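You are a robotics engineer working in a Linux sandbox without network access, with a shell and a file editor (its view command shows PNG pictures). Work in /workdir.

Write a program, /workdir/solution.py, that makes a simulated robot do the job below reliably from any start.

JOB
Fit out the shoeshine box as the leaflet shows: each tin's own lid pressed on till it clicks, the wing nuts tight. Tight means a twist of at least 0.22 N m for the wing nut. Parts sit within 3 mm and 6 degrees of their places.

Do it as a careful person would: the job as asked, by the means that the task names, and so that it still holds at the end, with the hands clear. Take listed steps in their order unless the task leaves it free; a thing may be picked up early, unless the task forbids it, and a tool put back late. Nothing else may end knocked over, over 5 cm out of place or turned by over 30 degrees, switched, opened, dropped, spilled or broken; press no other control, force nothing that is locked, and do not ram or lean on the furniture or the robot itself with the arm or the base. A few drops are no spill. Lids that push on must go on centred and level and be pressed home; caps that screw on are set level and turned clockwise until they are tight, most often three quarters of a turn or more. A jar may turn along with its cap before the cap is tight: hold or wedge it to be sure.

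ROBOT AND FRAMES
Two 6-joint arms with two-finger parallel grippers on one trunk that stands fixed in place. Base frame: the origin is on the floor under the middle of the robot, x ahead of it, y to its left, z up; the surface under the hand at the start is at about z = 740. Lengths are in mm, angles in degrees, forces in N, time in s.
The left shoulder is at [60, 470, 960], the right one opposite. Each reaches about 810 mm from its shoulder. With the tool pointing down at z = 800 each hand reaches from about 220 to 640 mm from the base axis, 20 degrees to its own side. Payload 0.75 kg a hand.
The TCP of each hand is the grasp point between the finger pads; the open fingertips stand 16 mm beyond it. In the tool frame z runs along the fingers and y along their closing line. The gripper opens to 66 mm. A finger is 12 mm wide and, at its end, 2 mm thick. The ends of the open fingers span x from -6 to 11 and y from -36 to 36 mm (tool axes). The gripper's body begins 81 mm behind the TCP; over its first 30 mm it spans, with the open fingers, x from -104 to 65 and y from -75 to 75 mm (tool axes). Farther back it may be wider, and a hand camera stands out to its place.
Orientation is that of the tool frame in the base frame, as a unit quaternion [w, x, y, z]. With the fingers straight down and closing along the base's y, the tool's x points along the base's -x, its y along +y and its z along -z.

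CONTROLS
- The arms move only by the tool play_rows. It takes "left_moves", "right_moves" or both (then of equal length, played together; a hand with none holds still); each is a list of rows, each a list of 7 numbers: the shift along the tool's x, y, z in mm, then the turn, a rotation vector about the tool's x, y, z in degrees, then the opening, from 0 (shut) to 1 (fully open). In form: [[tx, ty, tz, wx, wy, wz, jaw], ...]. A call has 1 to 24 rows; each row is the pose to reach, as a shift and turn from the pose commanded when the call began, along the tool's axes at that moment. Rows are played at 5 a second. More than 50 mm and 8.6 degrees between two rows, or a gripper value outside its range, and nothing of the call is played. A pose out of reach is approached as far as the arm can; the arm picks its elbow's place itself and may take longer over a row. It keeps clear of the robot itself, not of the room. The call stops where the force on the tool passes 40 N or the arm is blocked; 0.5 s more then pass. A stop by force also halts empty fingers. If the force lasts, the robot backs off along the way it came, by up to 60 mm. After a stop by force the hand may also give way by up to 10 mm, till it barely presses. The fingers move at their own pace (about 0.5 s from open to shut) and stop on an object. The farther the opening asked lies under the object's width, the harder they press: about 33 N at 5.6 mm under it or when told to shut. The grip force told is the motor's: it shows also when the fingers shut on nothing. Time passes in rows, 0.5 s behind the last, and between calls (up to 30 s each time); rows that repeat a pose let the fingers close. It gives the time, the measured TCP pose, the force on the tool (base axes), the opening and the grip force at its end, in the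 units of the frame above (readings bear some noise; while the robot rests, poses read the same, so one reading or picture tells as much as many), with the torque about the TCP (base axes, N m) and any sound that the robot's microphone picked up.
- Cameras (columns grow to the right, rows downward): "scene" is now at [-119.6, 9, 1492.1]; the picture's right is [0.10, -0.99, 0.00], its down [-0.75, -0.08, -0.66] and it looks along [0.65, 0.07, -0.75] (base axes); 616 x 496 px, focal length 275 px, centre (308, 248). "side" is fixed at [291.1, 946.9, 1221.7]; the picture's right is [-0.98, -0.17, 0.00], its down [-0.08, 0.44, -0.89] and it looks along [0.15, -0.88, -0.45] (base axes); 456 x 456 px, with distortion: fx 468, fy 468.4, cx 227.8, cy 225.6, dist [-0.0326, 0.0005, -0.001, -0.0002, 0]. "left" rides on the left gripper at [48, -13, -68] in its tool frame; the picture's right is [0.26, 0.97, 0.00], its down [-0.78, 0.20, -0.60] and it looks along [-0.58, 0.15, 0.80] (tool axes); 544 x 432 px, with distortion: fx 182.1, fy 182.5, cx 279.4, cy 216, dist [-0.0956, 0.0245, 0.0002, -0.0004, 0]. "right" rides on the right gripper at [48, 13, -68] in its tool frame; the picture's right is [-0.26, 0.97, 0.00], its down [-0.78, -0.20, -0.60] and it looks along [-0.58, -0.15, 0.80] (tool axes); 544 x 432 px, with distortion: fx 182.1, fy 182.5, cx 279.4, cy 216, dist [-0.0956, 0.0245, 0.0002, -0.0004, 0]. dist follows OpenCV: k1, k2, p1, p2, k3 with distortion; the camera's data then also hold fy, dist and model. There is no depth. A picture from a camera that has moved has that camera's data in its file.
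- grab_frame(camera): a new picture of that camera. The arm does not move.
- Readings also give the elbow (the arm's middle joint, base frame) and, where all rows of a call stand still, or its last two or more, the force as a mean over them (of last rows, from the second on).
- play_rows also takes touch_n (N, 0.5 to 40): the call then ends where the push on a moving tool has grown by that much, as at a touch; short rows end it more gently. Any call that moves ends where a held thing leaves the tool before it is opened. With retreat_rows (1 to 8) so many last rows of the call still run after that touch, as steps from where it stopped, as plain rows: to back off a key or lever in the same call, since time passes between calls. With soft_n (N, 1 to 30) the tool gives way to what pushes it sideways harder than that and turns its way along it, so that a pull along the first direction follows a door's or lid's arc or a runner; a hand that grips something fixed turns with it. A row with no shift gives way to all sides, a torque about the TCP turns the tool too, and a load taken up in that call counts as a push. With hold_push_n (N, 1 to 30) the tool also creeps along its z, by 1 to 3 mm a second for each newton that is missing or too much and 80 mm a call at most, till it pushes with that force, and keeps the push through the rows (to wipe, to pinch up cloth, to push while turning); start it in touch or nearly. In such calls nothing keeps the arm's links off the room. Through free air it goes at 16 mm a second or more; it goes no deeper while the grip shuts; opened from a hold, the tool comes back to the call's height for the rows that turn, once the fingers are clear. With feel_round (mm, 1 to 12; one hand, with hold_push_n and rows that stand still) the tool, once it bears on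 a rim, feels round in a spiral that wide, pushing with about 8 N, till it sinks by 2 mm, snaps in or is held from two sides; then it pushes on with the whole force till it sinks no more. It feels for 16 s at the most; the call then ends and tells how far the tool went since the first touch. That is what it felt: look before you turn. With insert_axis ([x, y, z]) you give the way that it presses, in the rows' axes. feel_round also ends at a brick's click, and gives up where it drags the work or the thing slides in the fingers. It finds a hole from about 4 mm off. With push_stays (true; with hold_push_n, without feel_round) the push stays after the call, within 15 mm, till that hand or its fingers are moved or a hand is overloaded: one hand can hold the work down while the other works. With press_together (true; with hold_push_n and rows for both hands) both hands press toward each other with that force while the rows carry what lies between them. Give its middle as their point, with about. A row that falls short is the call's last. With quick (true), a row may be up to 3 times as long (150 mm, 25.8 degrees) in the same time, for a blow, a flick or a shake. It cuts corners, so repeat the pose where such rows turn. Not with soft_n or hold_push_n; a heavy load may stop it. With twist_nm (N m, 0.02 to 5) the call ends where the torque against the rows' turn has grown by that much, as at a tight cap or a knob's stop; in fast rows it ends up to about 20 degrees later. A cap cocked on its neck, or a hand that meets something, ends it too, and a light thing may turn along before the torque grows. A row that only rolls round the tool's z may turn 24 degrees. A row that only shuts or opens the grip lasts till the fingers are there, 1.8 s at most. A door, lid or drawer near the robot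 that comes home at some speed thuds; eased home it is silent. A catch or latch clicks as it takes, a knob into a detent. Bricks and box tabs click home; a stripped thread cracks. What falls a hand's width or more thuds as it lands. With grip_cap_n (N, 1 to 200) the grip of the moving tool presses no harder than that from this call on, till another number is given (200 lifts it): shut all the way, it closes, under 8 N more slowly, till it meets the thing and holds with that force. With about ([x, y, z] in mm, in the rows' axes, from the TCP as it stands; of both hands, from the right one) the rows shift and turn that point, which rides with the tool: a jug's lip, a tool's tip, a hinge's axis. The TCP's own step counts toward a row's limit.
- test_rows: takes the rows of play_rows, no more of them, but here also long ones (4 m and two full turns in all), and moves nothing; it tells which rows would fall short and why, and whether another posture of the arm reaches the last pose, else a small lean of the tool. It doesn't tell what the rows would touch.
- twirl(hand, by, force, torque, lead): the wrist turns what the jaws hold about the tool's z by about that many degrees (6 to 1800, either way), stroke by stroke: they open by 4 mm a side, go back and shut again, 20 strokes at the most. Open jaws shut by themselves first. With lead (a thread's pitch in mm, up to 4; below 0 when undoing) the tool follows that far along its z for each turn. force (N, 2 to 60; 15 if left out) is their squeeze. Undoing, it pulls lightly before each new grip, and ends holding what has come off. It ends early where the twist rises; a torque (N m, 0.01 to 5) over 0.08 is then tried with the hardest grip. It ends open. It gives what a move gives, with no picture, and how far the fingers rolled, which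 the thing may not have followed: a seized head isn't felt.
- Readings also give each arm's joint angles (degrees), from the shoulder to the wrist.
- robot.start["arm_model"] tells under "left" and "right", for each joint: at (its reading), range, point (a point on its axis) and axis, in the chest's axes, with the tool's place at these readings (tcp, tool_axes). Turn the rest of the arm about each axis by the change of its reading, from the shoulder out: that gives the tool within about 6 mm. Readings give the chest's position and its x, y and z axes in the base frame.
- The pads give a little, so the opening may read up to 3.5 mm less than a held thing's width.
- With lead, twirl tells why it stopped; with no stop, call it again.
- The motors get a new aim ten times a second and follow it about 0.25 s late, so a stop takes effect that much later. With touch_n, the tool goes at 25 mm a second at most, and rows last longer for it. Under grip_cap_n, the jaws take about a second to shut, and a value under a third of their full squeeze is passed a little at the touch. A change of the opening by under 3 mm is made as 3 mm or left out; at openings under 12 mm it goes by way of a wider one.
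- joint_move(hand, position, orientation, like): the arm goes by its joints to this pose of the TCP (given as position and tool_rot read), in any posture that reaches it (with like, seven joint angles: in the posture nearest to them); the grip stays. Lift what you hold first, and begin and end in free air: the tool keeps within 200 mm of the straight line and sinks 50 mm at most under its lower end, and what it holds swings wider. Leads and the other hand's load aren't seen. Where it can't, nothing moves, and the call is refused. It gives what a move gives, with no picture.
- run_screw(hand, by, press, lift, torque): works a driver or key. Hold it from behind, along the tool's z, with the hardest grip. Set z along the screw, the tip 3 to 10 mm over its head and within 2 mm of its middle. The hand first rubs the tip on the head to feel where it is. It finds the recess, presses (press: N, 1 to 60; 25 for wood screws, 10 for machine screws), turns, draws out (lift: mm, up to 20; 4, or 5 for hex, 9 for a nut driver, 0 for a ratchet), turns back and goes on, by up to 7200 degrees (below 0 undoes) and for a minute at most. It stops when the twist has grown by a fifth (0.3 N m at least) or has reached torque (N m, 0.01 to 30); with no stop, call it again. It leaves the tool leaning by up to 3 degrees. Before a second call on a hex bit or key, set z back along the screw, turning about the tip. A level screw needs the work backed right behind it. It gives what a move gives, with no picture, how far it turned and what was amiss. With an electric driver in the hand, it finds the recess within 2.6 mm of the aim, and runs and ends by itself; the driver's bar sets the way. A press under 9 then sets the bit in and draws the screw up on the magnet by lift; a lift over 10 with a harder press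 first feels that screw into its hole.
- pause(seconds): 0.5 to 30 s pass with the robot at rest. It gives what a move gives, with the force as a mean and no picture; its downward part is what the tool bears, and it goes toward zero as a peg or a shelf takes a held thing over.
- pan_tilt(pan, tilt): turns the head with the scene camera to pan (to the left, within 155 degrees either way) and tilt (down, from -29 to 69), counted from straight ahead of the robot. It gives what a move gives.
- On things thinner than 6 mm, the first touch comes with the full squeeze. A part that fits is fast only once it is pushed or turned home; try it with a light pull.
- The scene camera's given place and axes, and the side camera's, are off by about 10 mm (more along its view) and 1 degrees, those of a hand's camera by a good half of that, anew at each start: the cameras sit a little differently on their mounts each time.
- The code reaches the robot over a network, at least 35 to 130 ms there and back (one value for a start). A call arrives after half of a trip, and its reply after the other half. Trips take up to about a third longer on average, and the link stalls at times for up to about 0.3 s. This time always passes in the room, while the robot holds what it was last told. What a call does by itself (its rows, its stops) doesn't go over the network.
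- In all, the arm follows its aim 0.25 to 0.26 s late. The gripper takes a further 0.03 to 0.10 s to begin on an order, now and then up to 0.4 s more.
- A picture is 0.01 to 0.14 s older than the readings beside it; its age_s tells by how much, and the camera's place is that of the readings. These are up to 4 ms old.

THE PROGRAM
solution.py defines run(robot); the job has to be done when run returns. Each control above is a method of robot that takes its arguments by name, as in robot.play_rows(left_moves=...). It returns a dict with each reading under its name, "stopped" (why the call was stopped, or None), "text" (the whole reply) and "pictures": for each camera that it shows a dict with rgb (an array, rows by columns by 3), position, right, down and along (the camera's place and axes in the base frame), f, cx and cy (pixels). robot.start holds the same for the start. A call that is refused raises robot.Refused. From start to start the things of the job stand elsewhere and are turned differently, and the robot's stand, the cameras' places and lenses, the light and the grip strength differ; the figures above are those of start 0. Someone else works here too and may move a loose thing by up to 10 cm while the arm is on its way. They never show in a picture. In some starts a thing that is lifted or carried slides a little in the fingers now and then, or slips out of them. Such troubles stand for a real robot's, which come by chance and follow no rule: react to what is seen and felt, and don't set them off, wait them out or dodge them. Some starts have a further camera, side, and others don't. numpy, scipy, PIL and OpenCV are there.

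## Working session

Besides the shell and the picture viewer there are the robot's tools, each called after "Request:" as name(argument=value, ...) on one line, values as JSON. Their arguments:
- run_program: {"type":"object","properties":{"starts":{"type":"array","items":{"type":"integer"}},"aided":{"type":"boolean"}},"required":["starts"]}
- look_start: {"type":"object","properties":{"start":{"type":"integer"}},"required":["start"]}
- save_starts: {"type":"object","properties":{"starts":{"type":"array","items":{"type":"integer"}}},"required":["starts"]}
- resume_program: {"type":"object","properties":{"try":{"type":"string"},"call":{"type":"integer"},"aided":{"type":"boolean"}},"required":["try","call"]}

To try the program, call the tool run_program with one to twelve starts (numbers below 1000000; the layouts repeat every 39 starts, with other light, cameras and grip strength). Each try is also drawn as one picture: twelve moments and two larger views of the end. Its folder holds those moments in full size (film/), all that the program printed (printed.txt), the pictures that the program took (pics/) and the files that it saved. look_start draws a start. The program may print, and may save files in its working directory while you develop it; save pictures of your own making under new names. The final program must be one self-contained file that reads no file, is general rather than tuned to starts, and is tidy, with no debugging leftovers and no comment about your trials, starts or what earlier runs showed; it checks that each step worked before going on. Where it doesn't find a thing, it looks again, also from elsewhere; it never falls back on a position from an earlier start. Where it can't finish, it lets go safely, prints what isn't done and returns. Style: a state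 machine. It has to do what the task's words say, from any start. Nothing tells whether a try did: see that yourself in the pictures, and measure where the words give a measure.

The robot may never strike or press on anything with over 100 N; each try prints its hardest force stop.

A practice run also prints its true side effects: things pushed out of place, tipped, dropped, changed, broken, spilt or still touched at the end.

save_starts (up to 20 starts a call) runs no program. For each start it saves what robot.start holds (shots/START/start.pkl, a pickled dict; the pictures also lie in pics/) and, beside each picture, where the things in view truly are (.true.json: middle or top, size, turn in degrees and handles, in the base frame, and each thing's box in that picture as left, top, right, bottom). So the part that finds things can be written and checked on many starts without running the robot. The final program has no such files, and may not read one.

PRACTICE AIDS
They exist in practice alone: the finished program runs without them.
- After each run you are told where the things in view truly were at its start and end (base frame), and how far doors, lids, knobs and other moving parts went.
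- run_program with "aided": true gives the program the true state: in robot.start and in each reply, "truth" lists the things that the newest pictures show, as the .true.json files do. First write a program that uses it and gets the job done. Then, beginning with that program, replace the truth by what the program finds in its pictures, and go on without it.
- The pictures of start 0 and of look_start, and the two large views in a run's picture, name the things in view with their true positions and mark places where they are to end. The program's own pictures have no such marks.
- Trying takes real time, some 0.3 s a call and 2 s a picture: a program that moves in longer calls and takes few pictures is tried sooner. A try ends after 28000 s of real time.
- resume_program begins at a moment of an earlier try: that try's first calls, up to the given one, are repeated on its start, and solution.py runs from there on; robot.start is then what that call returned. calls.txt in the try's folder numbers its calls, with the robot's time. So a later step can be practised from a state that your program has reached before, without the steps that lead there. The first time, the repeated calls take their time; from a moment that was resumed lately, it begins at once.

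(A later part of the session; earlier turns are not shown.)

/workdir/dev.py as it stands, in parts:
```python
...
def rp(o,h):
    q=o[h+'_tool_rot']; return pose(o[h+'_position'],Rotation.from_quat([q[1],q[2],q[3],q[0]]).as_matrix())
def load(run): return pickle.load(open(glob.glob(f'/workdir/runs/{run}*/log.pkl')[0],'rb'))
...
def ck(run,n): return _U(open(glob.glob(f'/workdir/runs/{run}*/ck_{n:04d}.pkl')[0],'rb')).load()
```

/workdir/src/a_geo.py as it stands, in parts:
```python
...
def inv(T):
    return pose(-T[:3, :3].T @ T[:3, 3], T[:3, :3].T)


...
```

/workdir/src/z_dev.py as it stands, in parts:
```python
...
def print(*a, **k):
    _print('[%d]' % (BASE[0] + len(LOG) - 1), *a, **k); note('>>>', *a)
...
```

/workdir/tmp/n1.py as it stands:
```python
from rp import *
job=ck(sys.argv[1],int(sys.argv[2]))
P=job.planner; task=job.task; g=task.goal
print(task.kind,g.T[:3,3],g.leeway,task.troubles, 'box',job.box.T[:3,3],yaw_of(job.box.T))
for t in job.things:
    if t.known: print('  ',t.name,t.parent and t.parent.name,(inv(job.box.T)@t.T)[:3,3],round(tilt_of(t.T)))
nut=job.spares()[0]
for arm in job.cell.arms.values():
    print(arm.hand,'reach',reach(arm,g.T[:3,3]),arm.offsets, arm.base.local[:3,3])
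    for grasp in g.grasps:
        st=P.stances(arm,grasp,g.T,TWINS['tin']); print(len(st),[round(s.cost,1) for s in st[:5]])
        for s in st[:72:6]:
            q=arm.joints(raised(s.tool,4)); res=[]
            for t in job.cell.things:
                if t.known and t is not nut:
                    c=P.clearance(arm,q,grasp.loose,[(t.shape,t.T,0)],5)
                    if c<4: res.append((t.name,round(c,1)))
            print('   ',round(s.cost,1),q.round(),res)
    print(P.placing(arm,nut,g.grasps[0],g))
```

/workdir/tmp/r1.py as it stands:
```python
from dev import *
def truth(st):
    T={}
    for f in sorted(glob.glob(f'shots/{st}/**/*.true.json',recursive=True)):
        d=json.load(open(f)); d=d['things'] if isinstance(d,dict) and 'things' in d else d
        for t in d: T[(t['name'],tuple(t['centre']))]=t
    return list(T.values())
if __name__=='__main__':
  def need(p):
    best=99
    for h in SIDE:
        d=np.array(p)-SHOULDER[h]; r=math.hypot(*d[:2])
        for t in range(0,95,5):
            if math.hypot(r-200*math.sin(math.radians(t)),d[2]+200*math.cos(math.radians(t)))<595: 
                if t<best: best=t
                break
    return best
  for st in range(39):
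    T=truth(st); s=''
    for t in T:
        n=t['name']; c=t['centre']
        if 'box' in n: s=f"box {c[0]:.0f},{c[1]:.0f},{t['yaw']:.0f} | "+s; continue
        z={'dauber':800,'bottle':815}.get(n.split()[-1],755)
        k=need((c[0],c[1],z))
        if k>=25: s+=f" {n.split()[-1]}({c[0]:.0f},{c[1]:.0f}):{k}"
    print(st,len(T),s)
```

```bash
cd /workdir; cat > tmp/n5.py <<'E'
from dev import *
L=load(sys.argv[1]); h=sys.argv[2]
for i in range(int(sys.argv[3]),int(sys.argv[4])):
    n,k,o=L[i]
    b=[t for t in o.get('truth',[]) if 'box' in t['name']]
    if n=='play_rows':
        T=rp(o,h); key=list(k)[0]
        print(i,key[0],len(k[key]),np.round(k[key][-1],1),'q6 %.1f'%o[h+'_joint angles'][-1],'tw %.2f'%(T[:3,2]@o[h+'_wrist_torque']),'F',o[h+'_wrist_force'],'w',o[h+'_gripper_width'],T[:3,3],(o['stopped'] or '')[28:60])
    elif b: print(i,'box',b[0]['centre'],b[0]['yaw'])
E
./py tmp/n5.py 069_start293 left 716 823
```

```text
716 l 10 [   0.     0.     0.    -0.    -0.  -197.     0.8] q6 44.4 tw -0.04 F [-0.7, 1.6, 0.6] w 49.7 [383.9 191.7 902.2] 
717 box [422.0, 50.0, 815.0] -75.0
718 l 3 [ 0.5  1.9 -5.3  1.  -0.5  8.9  0.8] q6 35.2 tw 0.04 F [6.0, -6.0, -0.5] w 49.7 [382.9 192.3 900.7] 
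719 l 1 [0.  0.  0.  0.  0.  0.  0.3] q6 34.9 tw 0.01 F [7.2, -6.3, -0.6] w 19.6 [382.8 192.5 900.5] 
720 l 20 [  0.    0.    0.    0.    0.  195.    0.3] q6 -73.0 tw -0.05 F [1.3, -1.1, 0.9] w 19.6 [382.3 192.5 901. ] ): the torque grew by the amount
721 l 1 [0.  0.  0.  0.  0.  2.5 0.3] q6 -74.8 tw -0.08 F [2.3, -2.6, 1.3] w 20.0 [382.2 192.3 901. ] 
722 l 1 [0.  0.  0.  0.  0.  2.5 0.3] q6 -76.6 tw -0.20 F [2.4, -1.7, 0.4] w 20.5 [382.2 192.4 901. ] 
723 l 1 [0.  0.  0.  0.  0.  1.  0.3] q6 -77.4 tw -0.28 F [1.2, -0.8, 1.8] w 20.7 [382.3 192.3 901. ] 
724 l 1 [0.  0.  0.  0.  0.  1.  0.3] q6 -78.2 tw -0.26 F [-0.9, 0.2, 0.1] w 20.7 [382.3 192.4 901. ] 
725 l 1 [0.  0.  0.  0.  0.  1.  0.3] q6 -79.0 tw -0.30 F [-0.9, 0.4, 0.2] w 20.7 [382.3 192.4 901. ] 
726 l 1 [0.  0.  0.  0.  0.  1.  0.3] q6 -80.1 tw -0.27 F [-1.3, 0.6, -0.2] w 20.9 [382.2 192.5 901. ] 
727 l 1 [0.  0.  0.  0.  0.  1.  0.3] q6 -81.1 tw -0.28 F [2.2, -3.3, -0.2] w 20.9 [382.2 192.5 901. ] 
728 l 1 [0.  0.  0.  0.  0.  1.  0.3] q6 -82.0 tw -0.28 F [-1.9, 1.5, -0.4] w 21.2 [382.1 192.6 901. ] 
729 l 1 [0.  0.  0.  0.  0.  1.  0.3] q6 -82.9 tw -0.32 F [-1.9, 0.1, 0.1] w 21.2 [382.1 192.6 901.1] 
730 l 1 [0.  0.  0.  0.  0.  1.  0.3] q6 -83.8 tw -0.33 F [-3.8, 2.4, 0.9] w 21.4 [382.  192.7 901.1] 
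731 l 1 [0.  0.  0.  0.  0.  1.  0.3] q6 -84.7 tw -0.35 F [3.0, -2.1, 1.5] w 21.4 [382.1 192.8 901.1] 
732 l 1 [0.  0.  0.  0.  0.  1.  0.3] q6 -85.6 tw -0.36 F [0.2, -0.4, 0.8] w 21.4 [382.1 192.8 901.1] 
733 l 1 [0.  0.  0.  0.  0.  1.  0.3] q6 -86.4 tw -0.35 F [-5.6, 3.6, 0.3] w 21.4 [382.1 192.8 901.1] 
734 l 1 [0.  0.  0.  0.  0.  1.  0.3] q6 -87.4 tw -0.41 F [0.2, -0.4, 2.1] w 21.4 [382.1 192.8 901.1] 
735 l 1 [0.  0.  0.  0.  0.  1.  0.3] q6 -88.6 tw -0.44 F [1.4, -0.6, 0.1] w 21.6 [382.2 192.8 901.1] 
736 l 1 [0.  0.  0.  0.  0.  1.  0.3] q6 -89.4 tw -0.37 F [-0.9, -0.8, 2.3] w 21.6 [382.2 192.9 901.1] 
737 l 1 [0.  0.  0.  0.  0.  1.  0.3] q6 -90.5 tw -0.43 F [-0.2, 0.0, 0.3] w 21.6 [382.2 192.9 901.1] 
738 r 1 [0. 0. 0. 0. 0. 0. 0.] q6 -91.0 tw -0.33 F [-0.7, -0.5, -0.3] w 21.6 [382.2 192.9 901.2] 
739 r 23 [-193.6  470.5  142.3   -3.9  -11.2  -22.8    0. ] q6 -91.4 tw -0.26 F [0.4, 0.1, -0.2] w 21.2 [382.3 193.  901.2] 
740 box [422.0, 50.0, 815.0] -75.0
741 r 1 [ 0.4 -3.   9.4 -0.2  0.2  0.5  0. ] q6 -91.5 tw -0.28 F [-1.0, -0.2, -0.1] w 21.2 [382.3 193.  901.2] 
742 box [422.0, 50.0, 815.0] -75.0
743 r 4 [ 6.3  2.6 19.7  0.3 -0.1 -0.5  0. ] q6 -91.6 tw -0.21 F [0.3, -0.3, 0.8] w 20.9 [382.3 193.  901.3] 
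744 r 1 [ -3.3   1.6 -14.8  -1.   -1.4   0.4   0. ] q6 -91.6 tw -0.27 F [-0.8, 0.1, 0.7] w 20.9 [382.3 193.  901.3] 
745 r 1 [ 0.5  0.   0.7 -0.   0.  -0.3  0. ] q6 -91.7 tw -0.28 F [-0.2, 0.2, 0.1] w 20.9 [382.3 193.  901.3] 
746 r 5 [ 6.9 -2.3 24.8  1.   1.5  0.1  0. ] q6 -91.8 tw -0.24 F [1.2, -0.9, 0.5] w 20.7 [382.4 193.  901.3] 
747 r 2 [10.4 -2.  16.1  0.7  2.5  0.1  0. ] q6 -92.4 tw -0.02 F [0.6, -1.4, 0.8] w 19.8 [382.2 193.  901.2] : the held thing left the tool; 
748 l 1 [0.  0.  0.  0.  0.  1.  0.3] q6 -93.2 tw -0.01 F [4.0, -2.8, 2.1] w 20.0 [382.1 192.8 901.1] 
749 l 1 [0.  0.  0.  0.  0.  2.5 0.3] q6 -94.9 tw -0.13 F [2.6, -2.0, 2.7] w 20.5 [382.1 192.6 901. ] 
750 l 1 [0.  0.  0.  0.  0.  2.5 0.3] q6 -96.6 tw -0.31 F [-0.8, 0.6, 0.4] w 20.9 [382.  192.9 901.1] 
751 l 1 [0.  0.  0.  0.  0.  1.  0.3] q6 -98.0 tw -0.25 F [1.6, -2.0, 1.1] w 20.9 [382.  192.9 901.1] 
752 l 1 [0.  0.  0.  0.  0.  1.  0.3] q6 -98.7 tw -0.31 F [-3.0, 1.8, 0.2] w 20.9 [382.  193.  901.1] 
753 l 1 [0.  0.  0.  0.  0.  1.  0.3] q6 -99.8 tw -0.30 F [-3.0, 2.1, 0.2] w 21.2 [381.9 193.  901.2] 
754 l 1 [0.  0.  0.  0.  0.  1.  0.3] q6 -100.8 tw -0.25 F [-1.8, 0.3, -0.6] w 21.2 [382.  193.1 901.2] 
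755 l 1 [0.  0.  0.  0.  0.  1.  0.3] q6 -101.8 tw -0.30 F [-3.2, 2.2, -0.2] w 21.2 [382.  193.1 901.2] 
756 l 1 [0.  0.  0.  0.  0.  1.  0.3] q6 -102.9 tw -0.31 F [-4.0, 2.1, -0.3] w 21.2 [382.  193.1 901.2] 
757 l 1 [0.  0.  0.  0.  0.  1.  0.3] q6 -103.8 tw -0.30 F [-1.5, 1.7, 0.9] w 21.2 [382.  193.2 901.2] 
758 l 1 [0.  0.  0.  0.  0.  1.  0.3] q6 -104.6 tw -0.34 F [-1.2, 0.9, -0.4] w 21.2 [382.  193.2 901.2] 
759 l 1 [0.  0.  0.  0.  0.  1.  0.3] q6 -105.3 tw -0.34 F [-2.6, 2.6, -0.1] w 21.2 [382.  193.2 901.2] 
760 l 1 [0.  0.  0.  0.  0.  1.  0.3] q6 -106.9 tw -0.28 F [0.5, 0.3, 1.3] w 21.2 [382.1 193.3 901.2] 
761 l 1 [0.  0.  0.  0.  0.  1.  0.3] q6 -107.3 tw -0.37 F [1.4, -0.5, 1.8] w 21.4 [382.1 193.3 901.2] 
762 l 1 [0.  0.  0.  0.  0.  1.  0.3] q6 -108.6 tw -0.34 F [1.9, -1.6, 2.2] w 21.4 [382.1 193.3 901.2] 
763 l 1 [0.  0.  0.  0.  0.  1.  0.3] q6 -109.4 tw -0.37 F [-1.7, 0.4, 0.8] w 21.4 [382.1 193.3 901.2] 
764 l 1 [0.  0.  0.  0.  0.  1.  0.3] q6 -110.7 tw -0.31 F [-0.6, 0.2, 0.2] w 21.4 [382.1 193.4 901.2] 
765 l 1 [0.  0.  0.  0.  0.  1.  0.3] q6 -111.2 tw -0.40 F [2.3, -2.1, 0.3] w 21.4 [382.2 193.4 901.1] 
766 l 1 [0.  0.  0.  0.  0.  1.  0.3] q6 -112.7 tw -0.32 F [1.5, -1.1, -0.4] w 21.6 [382.2 193.5 901.1] 
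767 l 1 [0.  0.  0.  0.  0.  1.  0.3] q6 -113.0 tw -0.38 F [1.4, 0.2, 0.0] w 21.6 [382.2 193.5 901.1] 
768 l 1 [0.  0.  0.  0.  0.  1.  0.3] q6 -114.3 tw -0.34 F [-0.6, -0.1, -0.4] w 21.6 [382.2 193.5 901.2] 
769 l 1 [0.  0.  0.  0.  0.  1.  0.3] q6 -115.1 tw -0.40 F [2.6, -2.6, 1.8] w 21.6 [382.2 193.5 901.1] 
770 l 1 [0.  0.  0.  0.  0.  1.  0.3] q6 -116.5 tw -0.40 F [1.1, -1.6, 1.6] w 21.6 [382.4 193.7 901. ] 
771 l 1 [0.  0.  0.  0.  0.  1.  0.3] q6 -117.0 tw -0.38 F [-0.8, -0.6, 0.6] w 21.6 [382.3 193.7 901. ] 
772 l 1 [0.  0.  0.  0.  0.  1.  0.3] q6 -117.8 tw -0.40 F [2.3, -2.8, 0.5] w 21.6 [382.3 193.8 901. ] 
773 l 1 [0.  0.  0.  0.  0.  1.  0.3] q6 -119.9 tw -0.36 F [1.6, -1.5, -0.3] w 21.6 [382.4 193.8 901.1] 
774 l 1 [0.  0.  0.  0.  0.  1.  0.3] q6 -120.1 tw -0.44 F [3.5, -1.9, 3.4] w 21.6 [382.5 193.9 901.1] 
775 l 1 [0.  0.  0.  0.  0.  1.  0.3] q6 -120.9 tw -0.39 F [-2.5, 0.9, 0.2] w 21.6 [382.4 193.9 901.1] 
776 l 1 [0.  0.  0.  0.  0.  1.  0.3] q6 -122.3 tw -0.38 F [-0.2, -0.4, -0.7] w 21.6 [382.4 194.  901.1] 
777 l 1 [0.  0.  0.  0.  0.  1.  0.3] q6 -122.8 tw -0.45 F [0.4, -0.8, 0.8] w 21.6 [382.5 194.  901.1] 
778 l 1 [0.  0.  0.  0.  0.  1.  0.3] q6 -124.0 tw -0.41 F [-0.9, 0.2, 1.1] w 21.4 [382.5 194.  901.1] 
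779 l 1 [0.  0.  0.  0.  0.  1.  0.3] q6 -125.0 tw -0.43 F [-1.6, 1.0, 0.4] w 21.4 [382.5 194.1 901.1] 
780 l 1 [ 0.   0.   0.  -0.  -0.  -8.   0.3] q6 -119.7 tw -0.04 F [1.0, -1.1, -0.2] w 19.1 [382.9 194.2 901.1] : the held thing left the tool; 
781 l 1 [0.  0.  0.  0.  0.  0.  0.8] q6 -119.5 tw -0.01 F [1.3, -0.3, -0.1] w 49.9 [383.3 194.7 901. ] 
782 r 6 [-12.1   0.6 -54.4  -0.6  -0.9   0.    0. ] q6 -119.5 tw -0.04 F [0.4, 0.3, -0.1] w 49.9 [383.3 194.7 901. ] 
783 r 24 [ 321.5 -353.5 -216.8    5.2   12.    22.5    0. ] q6 -119.5 tw -0.00 F [0.1, 0.4, 0.3] w 49.9 [383.1 194.7 901. ] 
784 l 8 [   0.     0.     0.    -0.    -0.  -152.     0.8] q6 31.9 tw -0.04 F [-2.4, 1.3, -0.6] w 49.9 [382.4 193.8 901. ] 
785 box [422.0, 50.0, 815.0] -76.0
786 l 3 [  0.    0.    0.   -0.   -0.  -52.5   0.8] q6 84.6 tw -0.03 F [-1.9, 1.8, -0.6] w 49.9 [382.3 194.4 901. ] 
787 l 1 [ 0.2 -2.   3.8 -0.2 -0.6  1.1  0.8] q6 84.7 tw -0.02 F [-4.1, 3.7, 2.0] w 49.9 [382.9 193.9 899.4] 
788 l 1 [0.  0.  0.  0.  0.  0.  0.3] q6 84.4 tw 0.01 F [-2.2, 1.0, 1.3] w 20.0 [383.1 192.8 898.8] 
789 l 22 [  0.    0.    0.    0.    0.  215.    0.3] q6 55.4 tw 0.00 F [2.7, -0.7, 0.6] w 18.9 [386.6 195.3 898.7] : the torque grew by the amount 
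790 l 1 [0.  0.  0.  0.  0.  2.5 0.3] q6 53.6 tw -0.04 F [-0.9, 0.8, 0.1] w 19.3 [386.4 195.1 898.7] 
791 l 1 [0.  0.  0.  0.  0.  2.5 0.3] q6 52.2 tw -0.28 F [-0.9, 1.8, -2.1] w 19.8 [386.3 195.2 898.7] 
792 l 1 [0.  0.  0.  0.  0.  1.  0.3] q6 51.5 tw -0.32 F [-2.4, 2.5, 0.0] w 20.2 [386.3 195.1 898.8] 
793 l 1 [0.  0.  0.  0.  0.  1.  0.3] q6 50.9 tw -0.36 F [-4.9, 2.7, -0.7] w 20.5 [386.2 195.  898.8] 
794 l 1 [0.  0.  0.  0.  0.  1.  0.3] q6 48.8 tw -0.25 F [0.2, 0.5, 1.0] w 19.6 [387.6 194.5 898.8] : the held thing left the tool; 
795 l 1 [0.  0.  0.  0.  0.  1.  0.3] q6 49.2 tw -0.23 F [1.8, -1.3, 1.1] w 19.1 [387.7 194.6 898.9] 
796 l 1 [0.  0.  0.  0.  0.  1.  0.3] q6 49.0 tw -0.36 F [-2.6, 0.6, -3.3] w 19.3 [387.7 194.6 898.9] 
797 l 1 [0.  0.  0.  0.  0.  1.  0.3] q6 48.7 tw -0.40 F [-5.5, 2.2, -4.1] w 19.3 [387.6 194.6 898.9] 
798 l 1 [0.  0.  0.  0.  0.  1.  0.3] q6 47.5 tw -0.35 F [-4.4, 3.1, -3.4] w 20.0 [387.6 194.5 899. ] 
799 l 1 [0.  0.  0.  0.  0.  1.  0.3] q6 43.6 tw -0.02 F [0.8, -0.7, 0.4] w 20.2 [389.1 195.8 899.2] 
800 l 1 [0.  0.  0.  0.  0.  2.5 0.3] q6 44.5 tw -0.63 F [2.6, -0.5, -3.0] w 18.2 [389.2 195.8 899.3] 
801 l 1 [0.  0.  0.  0.  0.  1.  0.3] q6 44.4 tw -0.64 F [0.0, 0.2, 1.9] w 17.2 [389.5 196.1 899.7] 
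802 l 1 [ 0.   0.   0.  -0.  -0.  -8.   0.3] q6 48.5 tw -0.06 F [2.1, -1.2, 1.1] w 20.0 [388.  195.  899.6] 
803 l 1 [0.  0.  0.  0.  0.  0.  0.8] q6 48.5 tw 0.04 F [2.5, -2.6, 1.1] w 49.9 [388.7 194.  899.7] 
804 l 5 [ -1.2  -3.  -42.8   1.   -0.7   0.2   0.8] q6 48.5 tw -0.03 F [1.2, -0.8, -3.7] w 49.9 [387.4 194.5 932.1] 
805 box [396.0, 49.0, 815.0] -88.0
806 l 16 [  79.8  337.5 -160.1   -4.3   -0.1   10.6    0.8] q6 -14.6 tw 0.00 F [5.1, 1.6, 1.8] w 49.9 [ 251.5  519.7 1079.8] 
807 box [396.0, 49.0, 815.0] -88.0
808 l 16 [-138.8 -327.3  154.2    2.7    2.1  -28.8    0.8] q6 66.0 tw 0.02 F [-5.8, 4.0, 0.4] w 49.9 [385.7 195.1 923. ] 
809 box [396.0, 49.0, 815.0] -88.0
810 l 6 [-5.3  5.8 25.6 -0.4 -0.5 -1.1  0.8] q6 66.9 tw -0.02 F [0.5, -1.2, 2.5] w 49.9 [388.8 199.5 902. ] 
811 l 1 [ 2.3 -5.8 -2.1  0.8  0.1  0.7  0.8] q6 66.8 tw 0.00 F [-5.5, 5.2, 0.4] w 49.9 [389.3 197.1 900.4] 
812 l 1 [ 2.1  3.5 -6.9  0.3 -0.   0.   0.8] q6 66.8 tw 0.06 F [7.4, -5.2, -2.9] w 49.9 [387.6 197.7 899.1] 
813 l 1 [-3.1 -3.4 -3.9  0.7 -0.3 -0.2  0.8] q6 66.5 tw 0.02 F [4.0, -4.2, -2.5] w 49.9 [387.6 197.3 902.4] 
814 l 1 [ 1.2  1.2 11.1 -1.4  0.3  0.   0.8] q6 66.5 tw 0.02 F [-5.3, 5.1, 0.7] w 49.9 [388.  197.8 901.3] 
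815 l 1 [0.  0.  0.  0.  0.  0.  0.3] q6 66.5 tw -0.01 F [-5.2, 3.5, -0.3] w 20.0 [387.7 197.8 900.5] 
816 l 22 [  0.    0.    0.    0.    0.  215.    0.3] q6 38.8 tw -0.18 F [3.4, -1.4, 4.2] w 20.0 [390.7 199.2 900.5] : the torque grew by the amount 
817 l 1 [0.  0.  0.  0.  0.  2.5 0.3] q6 40.6 tw -0.82 F [2.5, -3.3, 4.9] w 17.5 [391.2 199.4 900.4] 
818 l 1 [0.  0.  0.  0.  0.  1.  0.3] q6 40.1 tw -0.86 F [2.3, -1.8, 2.6] w 17.5 [391.2 199.4 900.4] 
819 l 1 [ 0.   0.   0.  -0.  -0.  -8.   0.3] q6 42.1 tw -0.02 F [-0.8, 2.0, -0.6] w 19.8 [390.7 199.  900.5] 
820 l 1 [ 0.3 -0.8 -0.   0.2  0.1  0.9  0.8] q6 41.4 tw 0.01 F [3.0, -1.1, 1.5] w 49.9 [391.2 198.2 900.5] 
821 l 5 [ -0.2  -3.3 -41.8   0.8  -0.7   1.1   0.8] q6 40.6 tw -0.06 F [0.9, -1.6, -4.7] w 49.9 [389.7 198.5 932. ] 
822 box [391.0, 51.0, 815.0] -89.0
```

```bash
cd /workdir; grep -h "tighten" runs/06[4-9]*/trace.txt | awk '{print $4,$6,$8,$10,$12}' | sort -k4,4n | awk '{printf "%s/%s/%s/%s/%s  ", $1,$2,$3,$4,$5; if (NR%6==0) print ""}'; echo; grep -h -B12 "SCREW: the box" runs/068_start277/trace.txt | cut -c1-170; ./py tmp/n1.py 069_start293 824 | grep -v "^    " | head -26
```

```text
-0.06/-0.05/-0.43/-52/False  -0.05/0.00/-0.57/-18/True  -0.04/-0.04/-0.52/-17/True  -0.04/-0.02/-0.49/-16/True  -0.05/0.03/-0.48/-16/True  -0.06/-0.12/-0.55/-16/True  
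-0.04/-0.02/-0.51/-15/True  -0.05/0.01/-0.50/-14/True  -0.04/-0.01/-0.48/-13/True  -0.05/-0.02/-0.47/-13/True  -0.06/0.05/-0.52/-13/True  -0.07/-0.07/-0.50/-13/True  
-0.02/-0.01/-0.46/-12/True  -0.05/-0.03/-0.50/-12/True  -0.05/0.01/-0.52/-12/True  -0.07/0.03/-0.47/-12/True  -0.03/-0.25/-0.49/-11/True  -0.05/-0.08/-0.47/-11/True  
-0.06/0.00/-0.64/-11/True  -0.03/-0.04/-0.47/-10/True  -0.04/-0.01/-0.45/-10/True  -0.05/0.03/-0.46/-10/True  -0.06/-0.03/-0.47/-10/True  -0.03/0.00/-0.54/-9/True  
-0.03/0.04/-0.43/-9/True  -0.04/-0.01/-0.52/-9/True  -0.04/-0.07/-0.56/-9/True  -0.04/0.04/-0.48/-9/True  -0.05/-0.01/-0.49/-9/True  -0.04/0.01/-0.48/-8/True  
-0.05/0.01/-0.47/-8/True  -0.04/-0.02/-0.50/-7/True  -0.04/-0.03/-0.44/-7/True  -0.04/-0.04/-0.52/-5/True  0.12/-0.18/-0.86/1/True  -0.03/-0.03/-0.46/9/True  
-0.03/-0.04/-0.45/9/True  -0.03/-0.00/-0.46/10/True  -0.03/-0.01/-0.48/10/True  -0.04/-0.01/-0.48/10/True  -0.01/-0.01/-0.43/11/True  -0.03/-0.01/-0.47/11/True  
-0.03/-0.02/-0.48/11/True  -0.03/-0.03/-0.48/11/True  -0.03/0.02/-0.47/11/True  -0.03/0.03/-0.48/11/True  -0.03/0.04/-0.44/11/True  -0.04/-0.00/-0.47/11/True  
-0.04/-0.03/-0.46/11/True  -0.04/-0.05/-0.45/11/True  -0.04/0.02/-0.48/11/True  -0.05/-0.00/-0.48/11/True  -0.07/-0.02/-0.49/11/True  -0.03/-0.04/-0.47/12/True  
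-0.04/-0.03/-0.49/12/True  -0.04/0.03/-0.45/12/True  -0.04/-0.00/-0.48/13/True  -0.04/0.04/-0.49/13/True  -0.05/-0.04/-0.51/13/True  -0.05/-0.01/-0.45/14/True  
-0.04/-0.07/-0.47/15/True  -0.06/-0.01/-0.50/16/True  -0.04/-0.02/-0.49/17/True  -0.01/-0.03/-0.49/20/True  -0.04/-0.01/-0.49/20/True  -0.03/0.02/-0.56/25/True  

== [1069-1076] t1846 cpu0 PICK -> INSERT 
[1080]   look r box 0.71/228 bar 0.68/130 nut 0.72/58 d (-0.3 0.1 0.3 0.0 0.7 -0.0) seat (-0.1 0.0 46.8) tilt 0.9 w16.6
[1082]   look r box 0.67/187 bar 0.92/120 nut 0.74/59 d (-0.1 0.0 0.1 0.2 0.9 0.0) seat (-0.9 0.3 26.4) tilt 1.1 w16.6
[1084]   look r box 0.63/175 bar 0.93/94 nut 0.69/59 d (-0.2 0.1 0.2 0.1 0.0 -0.0) seat (-0.3 -1.0 16.1) tilt 0.3 w16.6
[1092]   look r box 0.63/176 bar 0.91/91 nut 0.63/58 d (0.1 0.2 0.2 0.2 0.1 -0.2) seat (0.1 0.4 7.7) tilt 0.3 w16.6
[1100]   look r box 0.83/127 bar 0.85/29 nut 0.74/54 d (0.2 -0.0 -0.0 -0.2 0.1 1.4) seat (0.2 0.1 5.6) tilt 0.2 w30.6
== [1076-1100] t1884 cpu3 INSERT -> VERIFY 
== [1100-1100] t1884 cpu0 VERIFY -> SCREW (0.2 5.6 0.2) 
[1103]   look r box 0.74/217 bar 0.72/100 nut 0.69/55 d (0.0 -0.0 -0.0 0.0 -0.1 0.1) seat (0.2 0.1 5.6) tilt 0.1 w50.6
[1113]   look r box 0.66/204 bar 0.70/98 nut 0.76/59 d (-0.2 -0.9 0.3 0.3 -0.1 -9.8) seat (0.0 1.0 5.4) tilt 0.4 w49.9
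[1120]   look r box 0.74/161 bar 0.76/93 nut 0.77/60 d (-0.0 0.1 -0.3 0.0 0.0 -13.5) seat (-0.0 1.1 4.7) tilt 0.4 w49.9
[1131]   look r box 0.55/160W bar 0.48/72 nut 0.36/62 d (0.0 0.0 0.0 0.0 0.0 0.0) seat (-0.0 1.1 4.2) tilt 0.4 w49.9
>>> SCREW: the box is not where it was
nut [395.95 -97.13 877.7 ] 0.5 2.0 box [391.68  50.8  740.  ] -88.34102908084212
   leaflet None [ 43.89 371.96  -0.04] 0
   box None [0. 0. 0.] 0
   footrest bar box [ -0.16  -0.69 122.48] 0
   foot pad None [508.63 170.15   3.14] 5
   pad's rest None [433.72 105.9   -0.03] 0
   rack None [287.03  60.24  -0.02] 0
   long divider box [-0.03  0.4  12.03] 0
   short divider box [-46.55   0.    12.1 ] 0
   short divider box [47.01 -0.3  12.09] 0
   blue-capped bottle box [-94.65  39.61   5.26] 0
   red-capped bottle box [96.05 38.69  5.19] 0
   black tin box [-95.99 -38.32   5.13] 0
   black lid box [-95.43 -38.81  18.84] 0
   brown tin box [ -1.39 -39.78   4.82] 0
   brown lid box [ -0.71 -38.92  18.72] 0
   neutral tin box [ 94.84 -38.75   4.93] 0
   neutral lid box [ 95.02 -38.82  18.8 ] 0
   dauber box [21.26 37.85  4.77] 0
   dauber box [-21.06  38.87   5.06] 0
   wing nut box [-148.02   -0.05  138.52] 0Traceback (most recent call last):
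  File "/workdir/tmp/n1.py", line 7, in <module>
    nut=job.spares()[0]
        ~~~~~~~~~~~~^^^
IndexError: list index out of range
```

```bash
cd /workdir; ./py tmp/n5.py 068_start277 right 1103 1133 | cut -c1-170; grep "locate" runs/069_start293/trace.txt | tail -8 | cut -c1-200; grep "wing nut at" runs/069_start293/trace.txt; ./py -c "
from rp import *
job=ck('069_start293',807)
for t in job.things:
    if t.kind=='nut' and t.known: print(t.T[:3,3],(inv(job.box.T)@t.T)[:3,3])
"
```

```text
1103 box [421.0, 43.0, 815.0] -83.0
1104 r 7 [ 1.7 -0.8 26.5  0.1  0.3  0.1  0.8] q6 -56.0 tw 0.03 F [1.1, 1.3, 2.5] w 50.6 [ 438.1 -104.7  904.5] 
1105 r 1 [-0.2 -3.  -4.3  0.2 -0.5  0.5  0.8] q6 -55.9 tw -0.02 F [-5.9, -7.1, 0.0] w 50.6 [ 438.  -104.4  904.1] 
1106 r 1 [-0.2 -0.4 -0.6  0.1 -0.1  0.   0.8] q6 -55.9 tw 0.00 F [-8.4, -8.0, -1.4] w 50.6 [ 438.4 -104.7  904.1] 
1107 r 1 [ -3.7  -0.8 -15.6   1.9  -1.   -0.6   0.8] q6 -56.0 tw 0.04 F [2.0, 1.1, -4.4] w 50.6 [ 439.5 -103.9  904.9] 
1108 r 1 [0.  0.  0.  0.  0.  0.  0.3] q6 -56.0 tw -0.01 F [1.1, 0.6, -3.5] w 20.5 [ 439.7 -104.   906.1] 
1109 r 22 [  0.    0.    0.    0.    0.  215.    0.3] q6 158.3 tw -0.05 F [2.3, 0.6, -0.5] w 19.1 [ 442.9 -106.5  909.5] 
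1110 r 1 [ 0.   0.   0.  -0.  -0.  -8.   0.3] q6 151.0 tw -0.04 F [4.7, 3.9, -1.3] w 18.9 [ 441.8 -103.8  909.7] 
1111 r 1 [0.  0.  0.  0.  0.  0.  0.8] q6 151.0 tw 0.01 F [-0.6, -1.3, -3.0] w 49.9 [ 440.6 -103.1  909.9] 
1112 r 11 [   0.     0.     0.    -0.    -0.  -206.4    0.8] q6 -55.0 tw -0.03 F [2.6, 2.5, -2.6] w 49.9 [ 441.3 -102.1  911.2] 
1113 box [423.0, 46.0, 815.0] -82.0
1114 r 2 [ 2.2 -3.8 15.7 -1.4  0.9  8.4  0.8] q6 -48.1 tw -0.02 F [-8.0, -7.2, -1.6] w 49.9 [ 444.1 -102.   904.6] 
1115 r 1 [0.  0.  0.  0.  0.  0.  0.3] q6 -47.8 tw -0.04 F [-4.0, -2.8, 0.0] w 19.8 [ 445.3 -101.2  904.5] 
1116 r 21 [  0.    0.    0.    0.    0.  207.8   0.3] q6 159.9 tw 0.00 F [1.9, 1.8, 0.4] w 20.0 [ 444.  -102.4  901. ] 
1117 r 1 [ 0.   0.   0.  -0.  -0.  -8.   0.3] q6 152.4 tw 0.02 F [-0.3, 0.1, -0.9] w 19.8 [ 444.3 -102.7  901. ] 
1118 r 1 [0.  0.  0.  0.  0.  0.  0.8] q6 152.4 tw 0.01 F [-2.7, -2.0, -0.6] w 49.9 [ 444.3 -102.7  901.1] 
1119 r 10 [   0.     0.     0.    -0.    -0.  -199.8    0.8] q6 -47.1 tw 0.02 F [-2.7, -2.3, -0.3] w 49.9 [ 444.5 -102.1  903.5] 
1120 box [424.0, 46.0, 815.0] -82.0
1121 r 2 [-2.9 -0.7  0.2  0.4  0.   6.1  0.8] q6 -41.3 tw 0.02 F [-8.1, -7.3, -1.0] w 49.9 [ 445.9 -100.4  904. ] 
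1122 r 1 [ 1.7 -0.5 -0.6 -0.6 -0.  -0.1  0.8] q6 -41.3 tw -0.01 F [-3.2, -2.6, 0.0] w 49.9 [445.4 -99.9 904.5] 
1123 r 1 [ 1.   0.5 -0.  -0.2  0.2 -0.1  0.8] q6 -41.4 tw 0.00 F [-8.0, -8.1, -0.3] w 49.9 [ 444.2 -101.6  904.4] 
1124 r 1 [ -1.7   1.4 -12.1   1.2  -1.   -0.5   0.8] q6 -41.8 tw 0.00 F [9.5, 7.7, -1.5] w 49.9 [ 444.6 -101.9  902.9] 
1125 r 1 [-3.2 -1.4 -4.4  0.3 -0.8  0.3  0.8] q6 -41.8 tw -0.01 F [-0.7, -0.3, -4.5] w 49.9 [ 444.9 -100.4  904.7] 
1126 r 1 [0.  0.  0.  0.  0.  0.  0.3] q6 -41.8 tw -0.03 F [7.1, 7.5, -1.8] w 19.8 [445.3 -99.9 906.4] 
1127 r 21 [  0.    0.    0.    0.    0.  201.7   0.3] q6 159.5 tw -0.03 F [4.2, 2.6, -1.4] w 20.0 [ 448.8 -102.4  910.6] 
1128 r 1 [ 0.   0.   0.  -0.  -0.  -8.   0.3] q6 152.2 tw 0.02 F [2.1, 1.3, -1.7] w 19.8 [446.4 -98.5 910.5] 
1129 r 1 [0.  0.  0.  0.  0.  0.  0.8] q6 152.2 tw -0.02 F [-3.7, -3.2, -3.3] w 49.9 [446.6 -98.3 913. ] 
1130 r 10 [   0.     0.     0.    -0.    -0.  -193.2    0.8] q6 -40.6 tw -0.00 F [10.1, 8.3, 1.5] w 49.9 [446.3 -97.5 913.1] 
1131 box [426.0, 49.0, 815.0] -81.0
1132 r 1 [0.  0.  0.  0.  0.  0.  0.9] q6 -41.0 tw 0.03 F [9.8, 9.7, -0.5] w 57.7 [446.1 -98.  911.2] 
[831]   locate wing nut 3 merit 0.93 (360.8 -32.9 768.7) tilt 109 yaw 130 (5, 5, 5, 10, 10, 10) cpu 8 true []
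[834]   locate wing nut 4 merit 1.36 (291.9 -95.4 749.7) tilt 0 yaw -19 (3, 3, 0.02, 0.02, 0.02, 15) cpu 11 true []
[840]   locate wing nut 2 merit 1.31 (291.6 -94.9 749.7) tilt 0 yaw 5 (3, 3, 0.02, 0.02, 0.02, 15) cpu 4 true []
[847]   locate wing nut 2 merit 0.87 (290.6 -95.8 747.4) tilt 98 yaw 3 (3, 3, 0.7, 2, 2, 5) cpu 4 true []
[850]   locate wing nut 3 merit 0.92 (344.4 -31.5 777.0) tilt 15 yaw 160 (5, 5, 5, 10, 10, 10) cpu 12 true []
[853]   locate wing nut 4 merit 1.22 (292.0 -95.4 749.4) tilt 1 yaw -180 (5, 5, 5, 10, 10, 10) cpu 20 true []
[856]   locate wing nut 5 merit 1.29 (291.5 -95.2 749.7) tilt 0 yaw -161 (3, 3, 0.02, 0.02, 0.02, 15) cpu 24 true []
[863]   locate wing nut 2 merit 1.21 (291.6 -95.5 749.7) tilt 0 yaw 4 (3, 3, 0.02, 0.02, 0.02, 15) cpu 4 true []
== [599-599] t955 cpu0 PLAN -> APPROACH wing nut at (287.2 26.2 740.0) -> box left cost 0.0 lean 0 drop 4
[387.37 198.02 878.69] [-148.09   -0.14  138.69]
[291.98 -95.57 740.  ] [ 141.59 -106.85    0.01]
```

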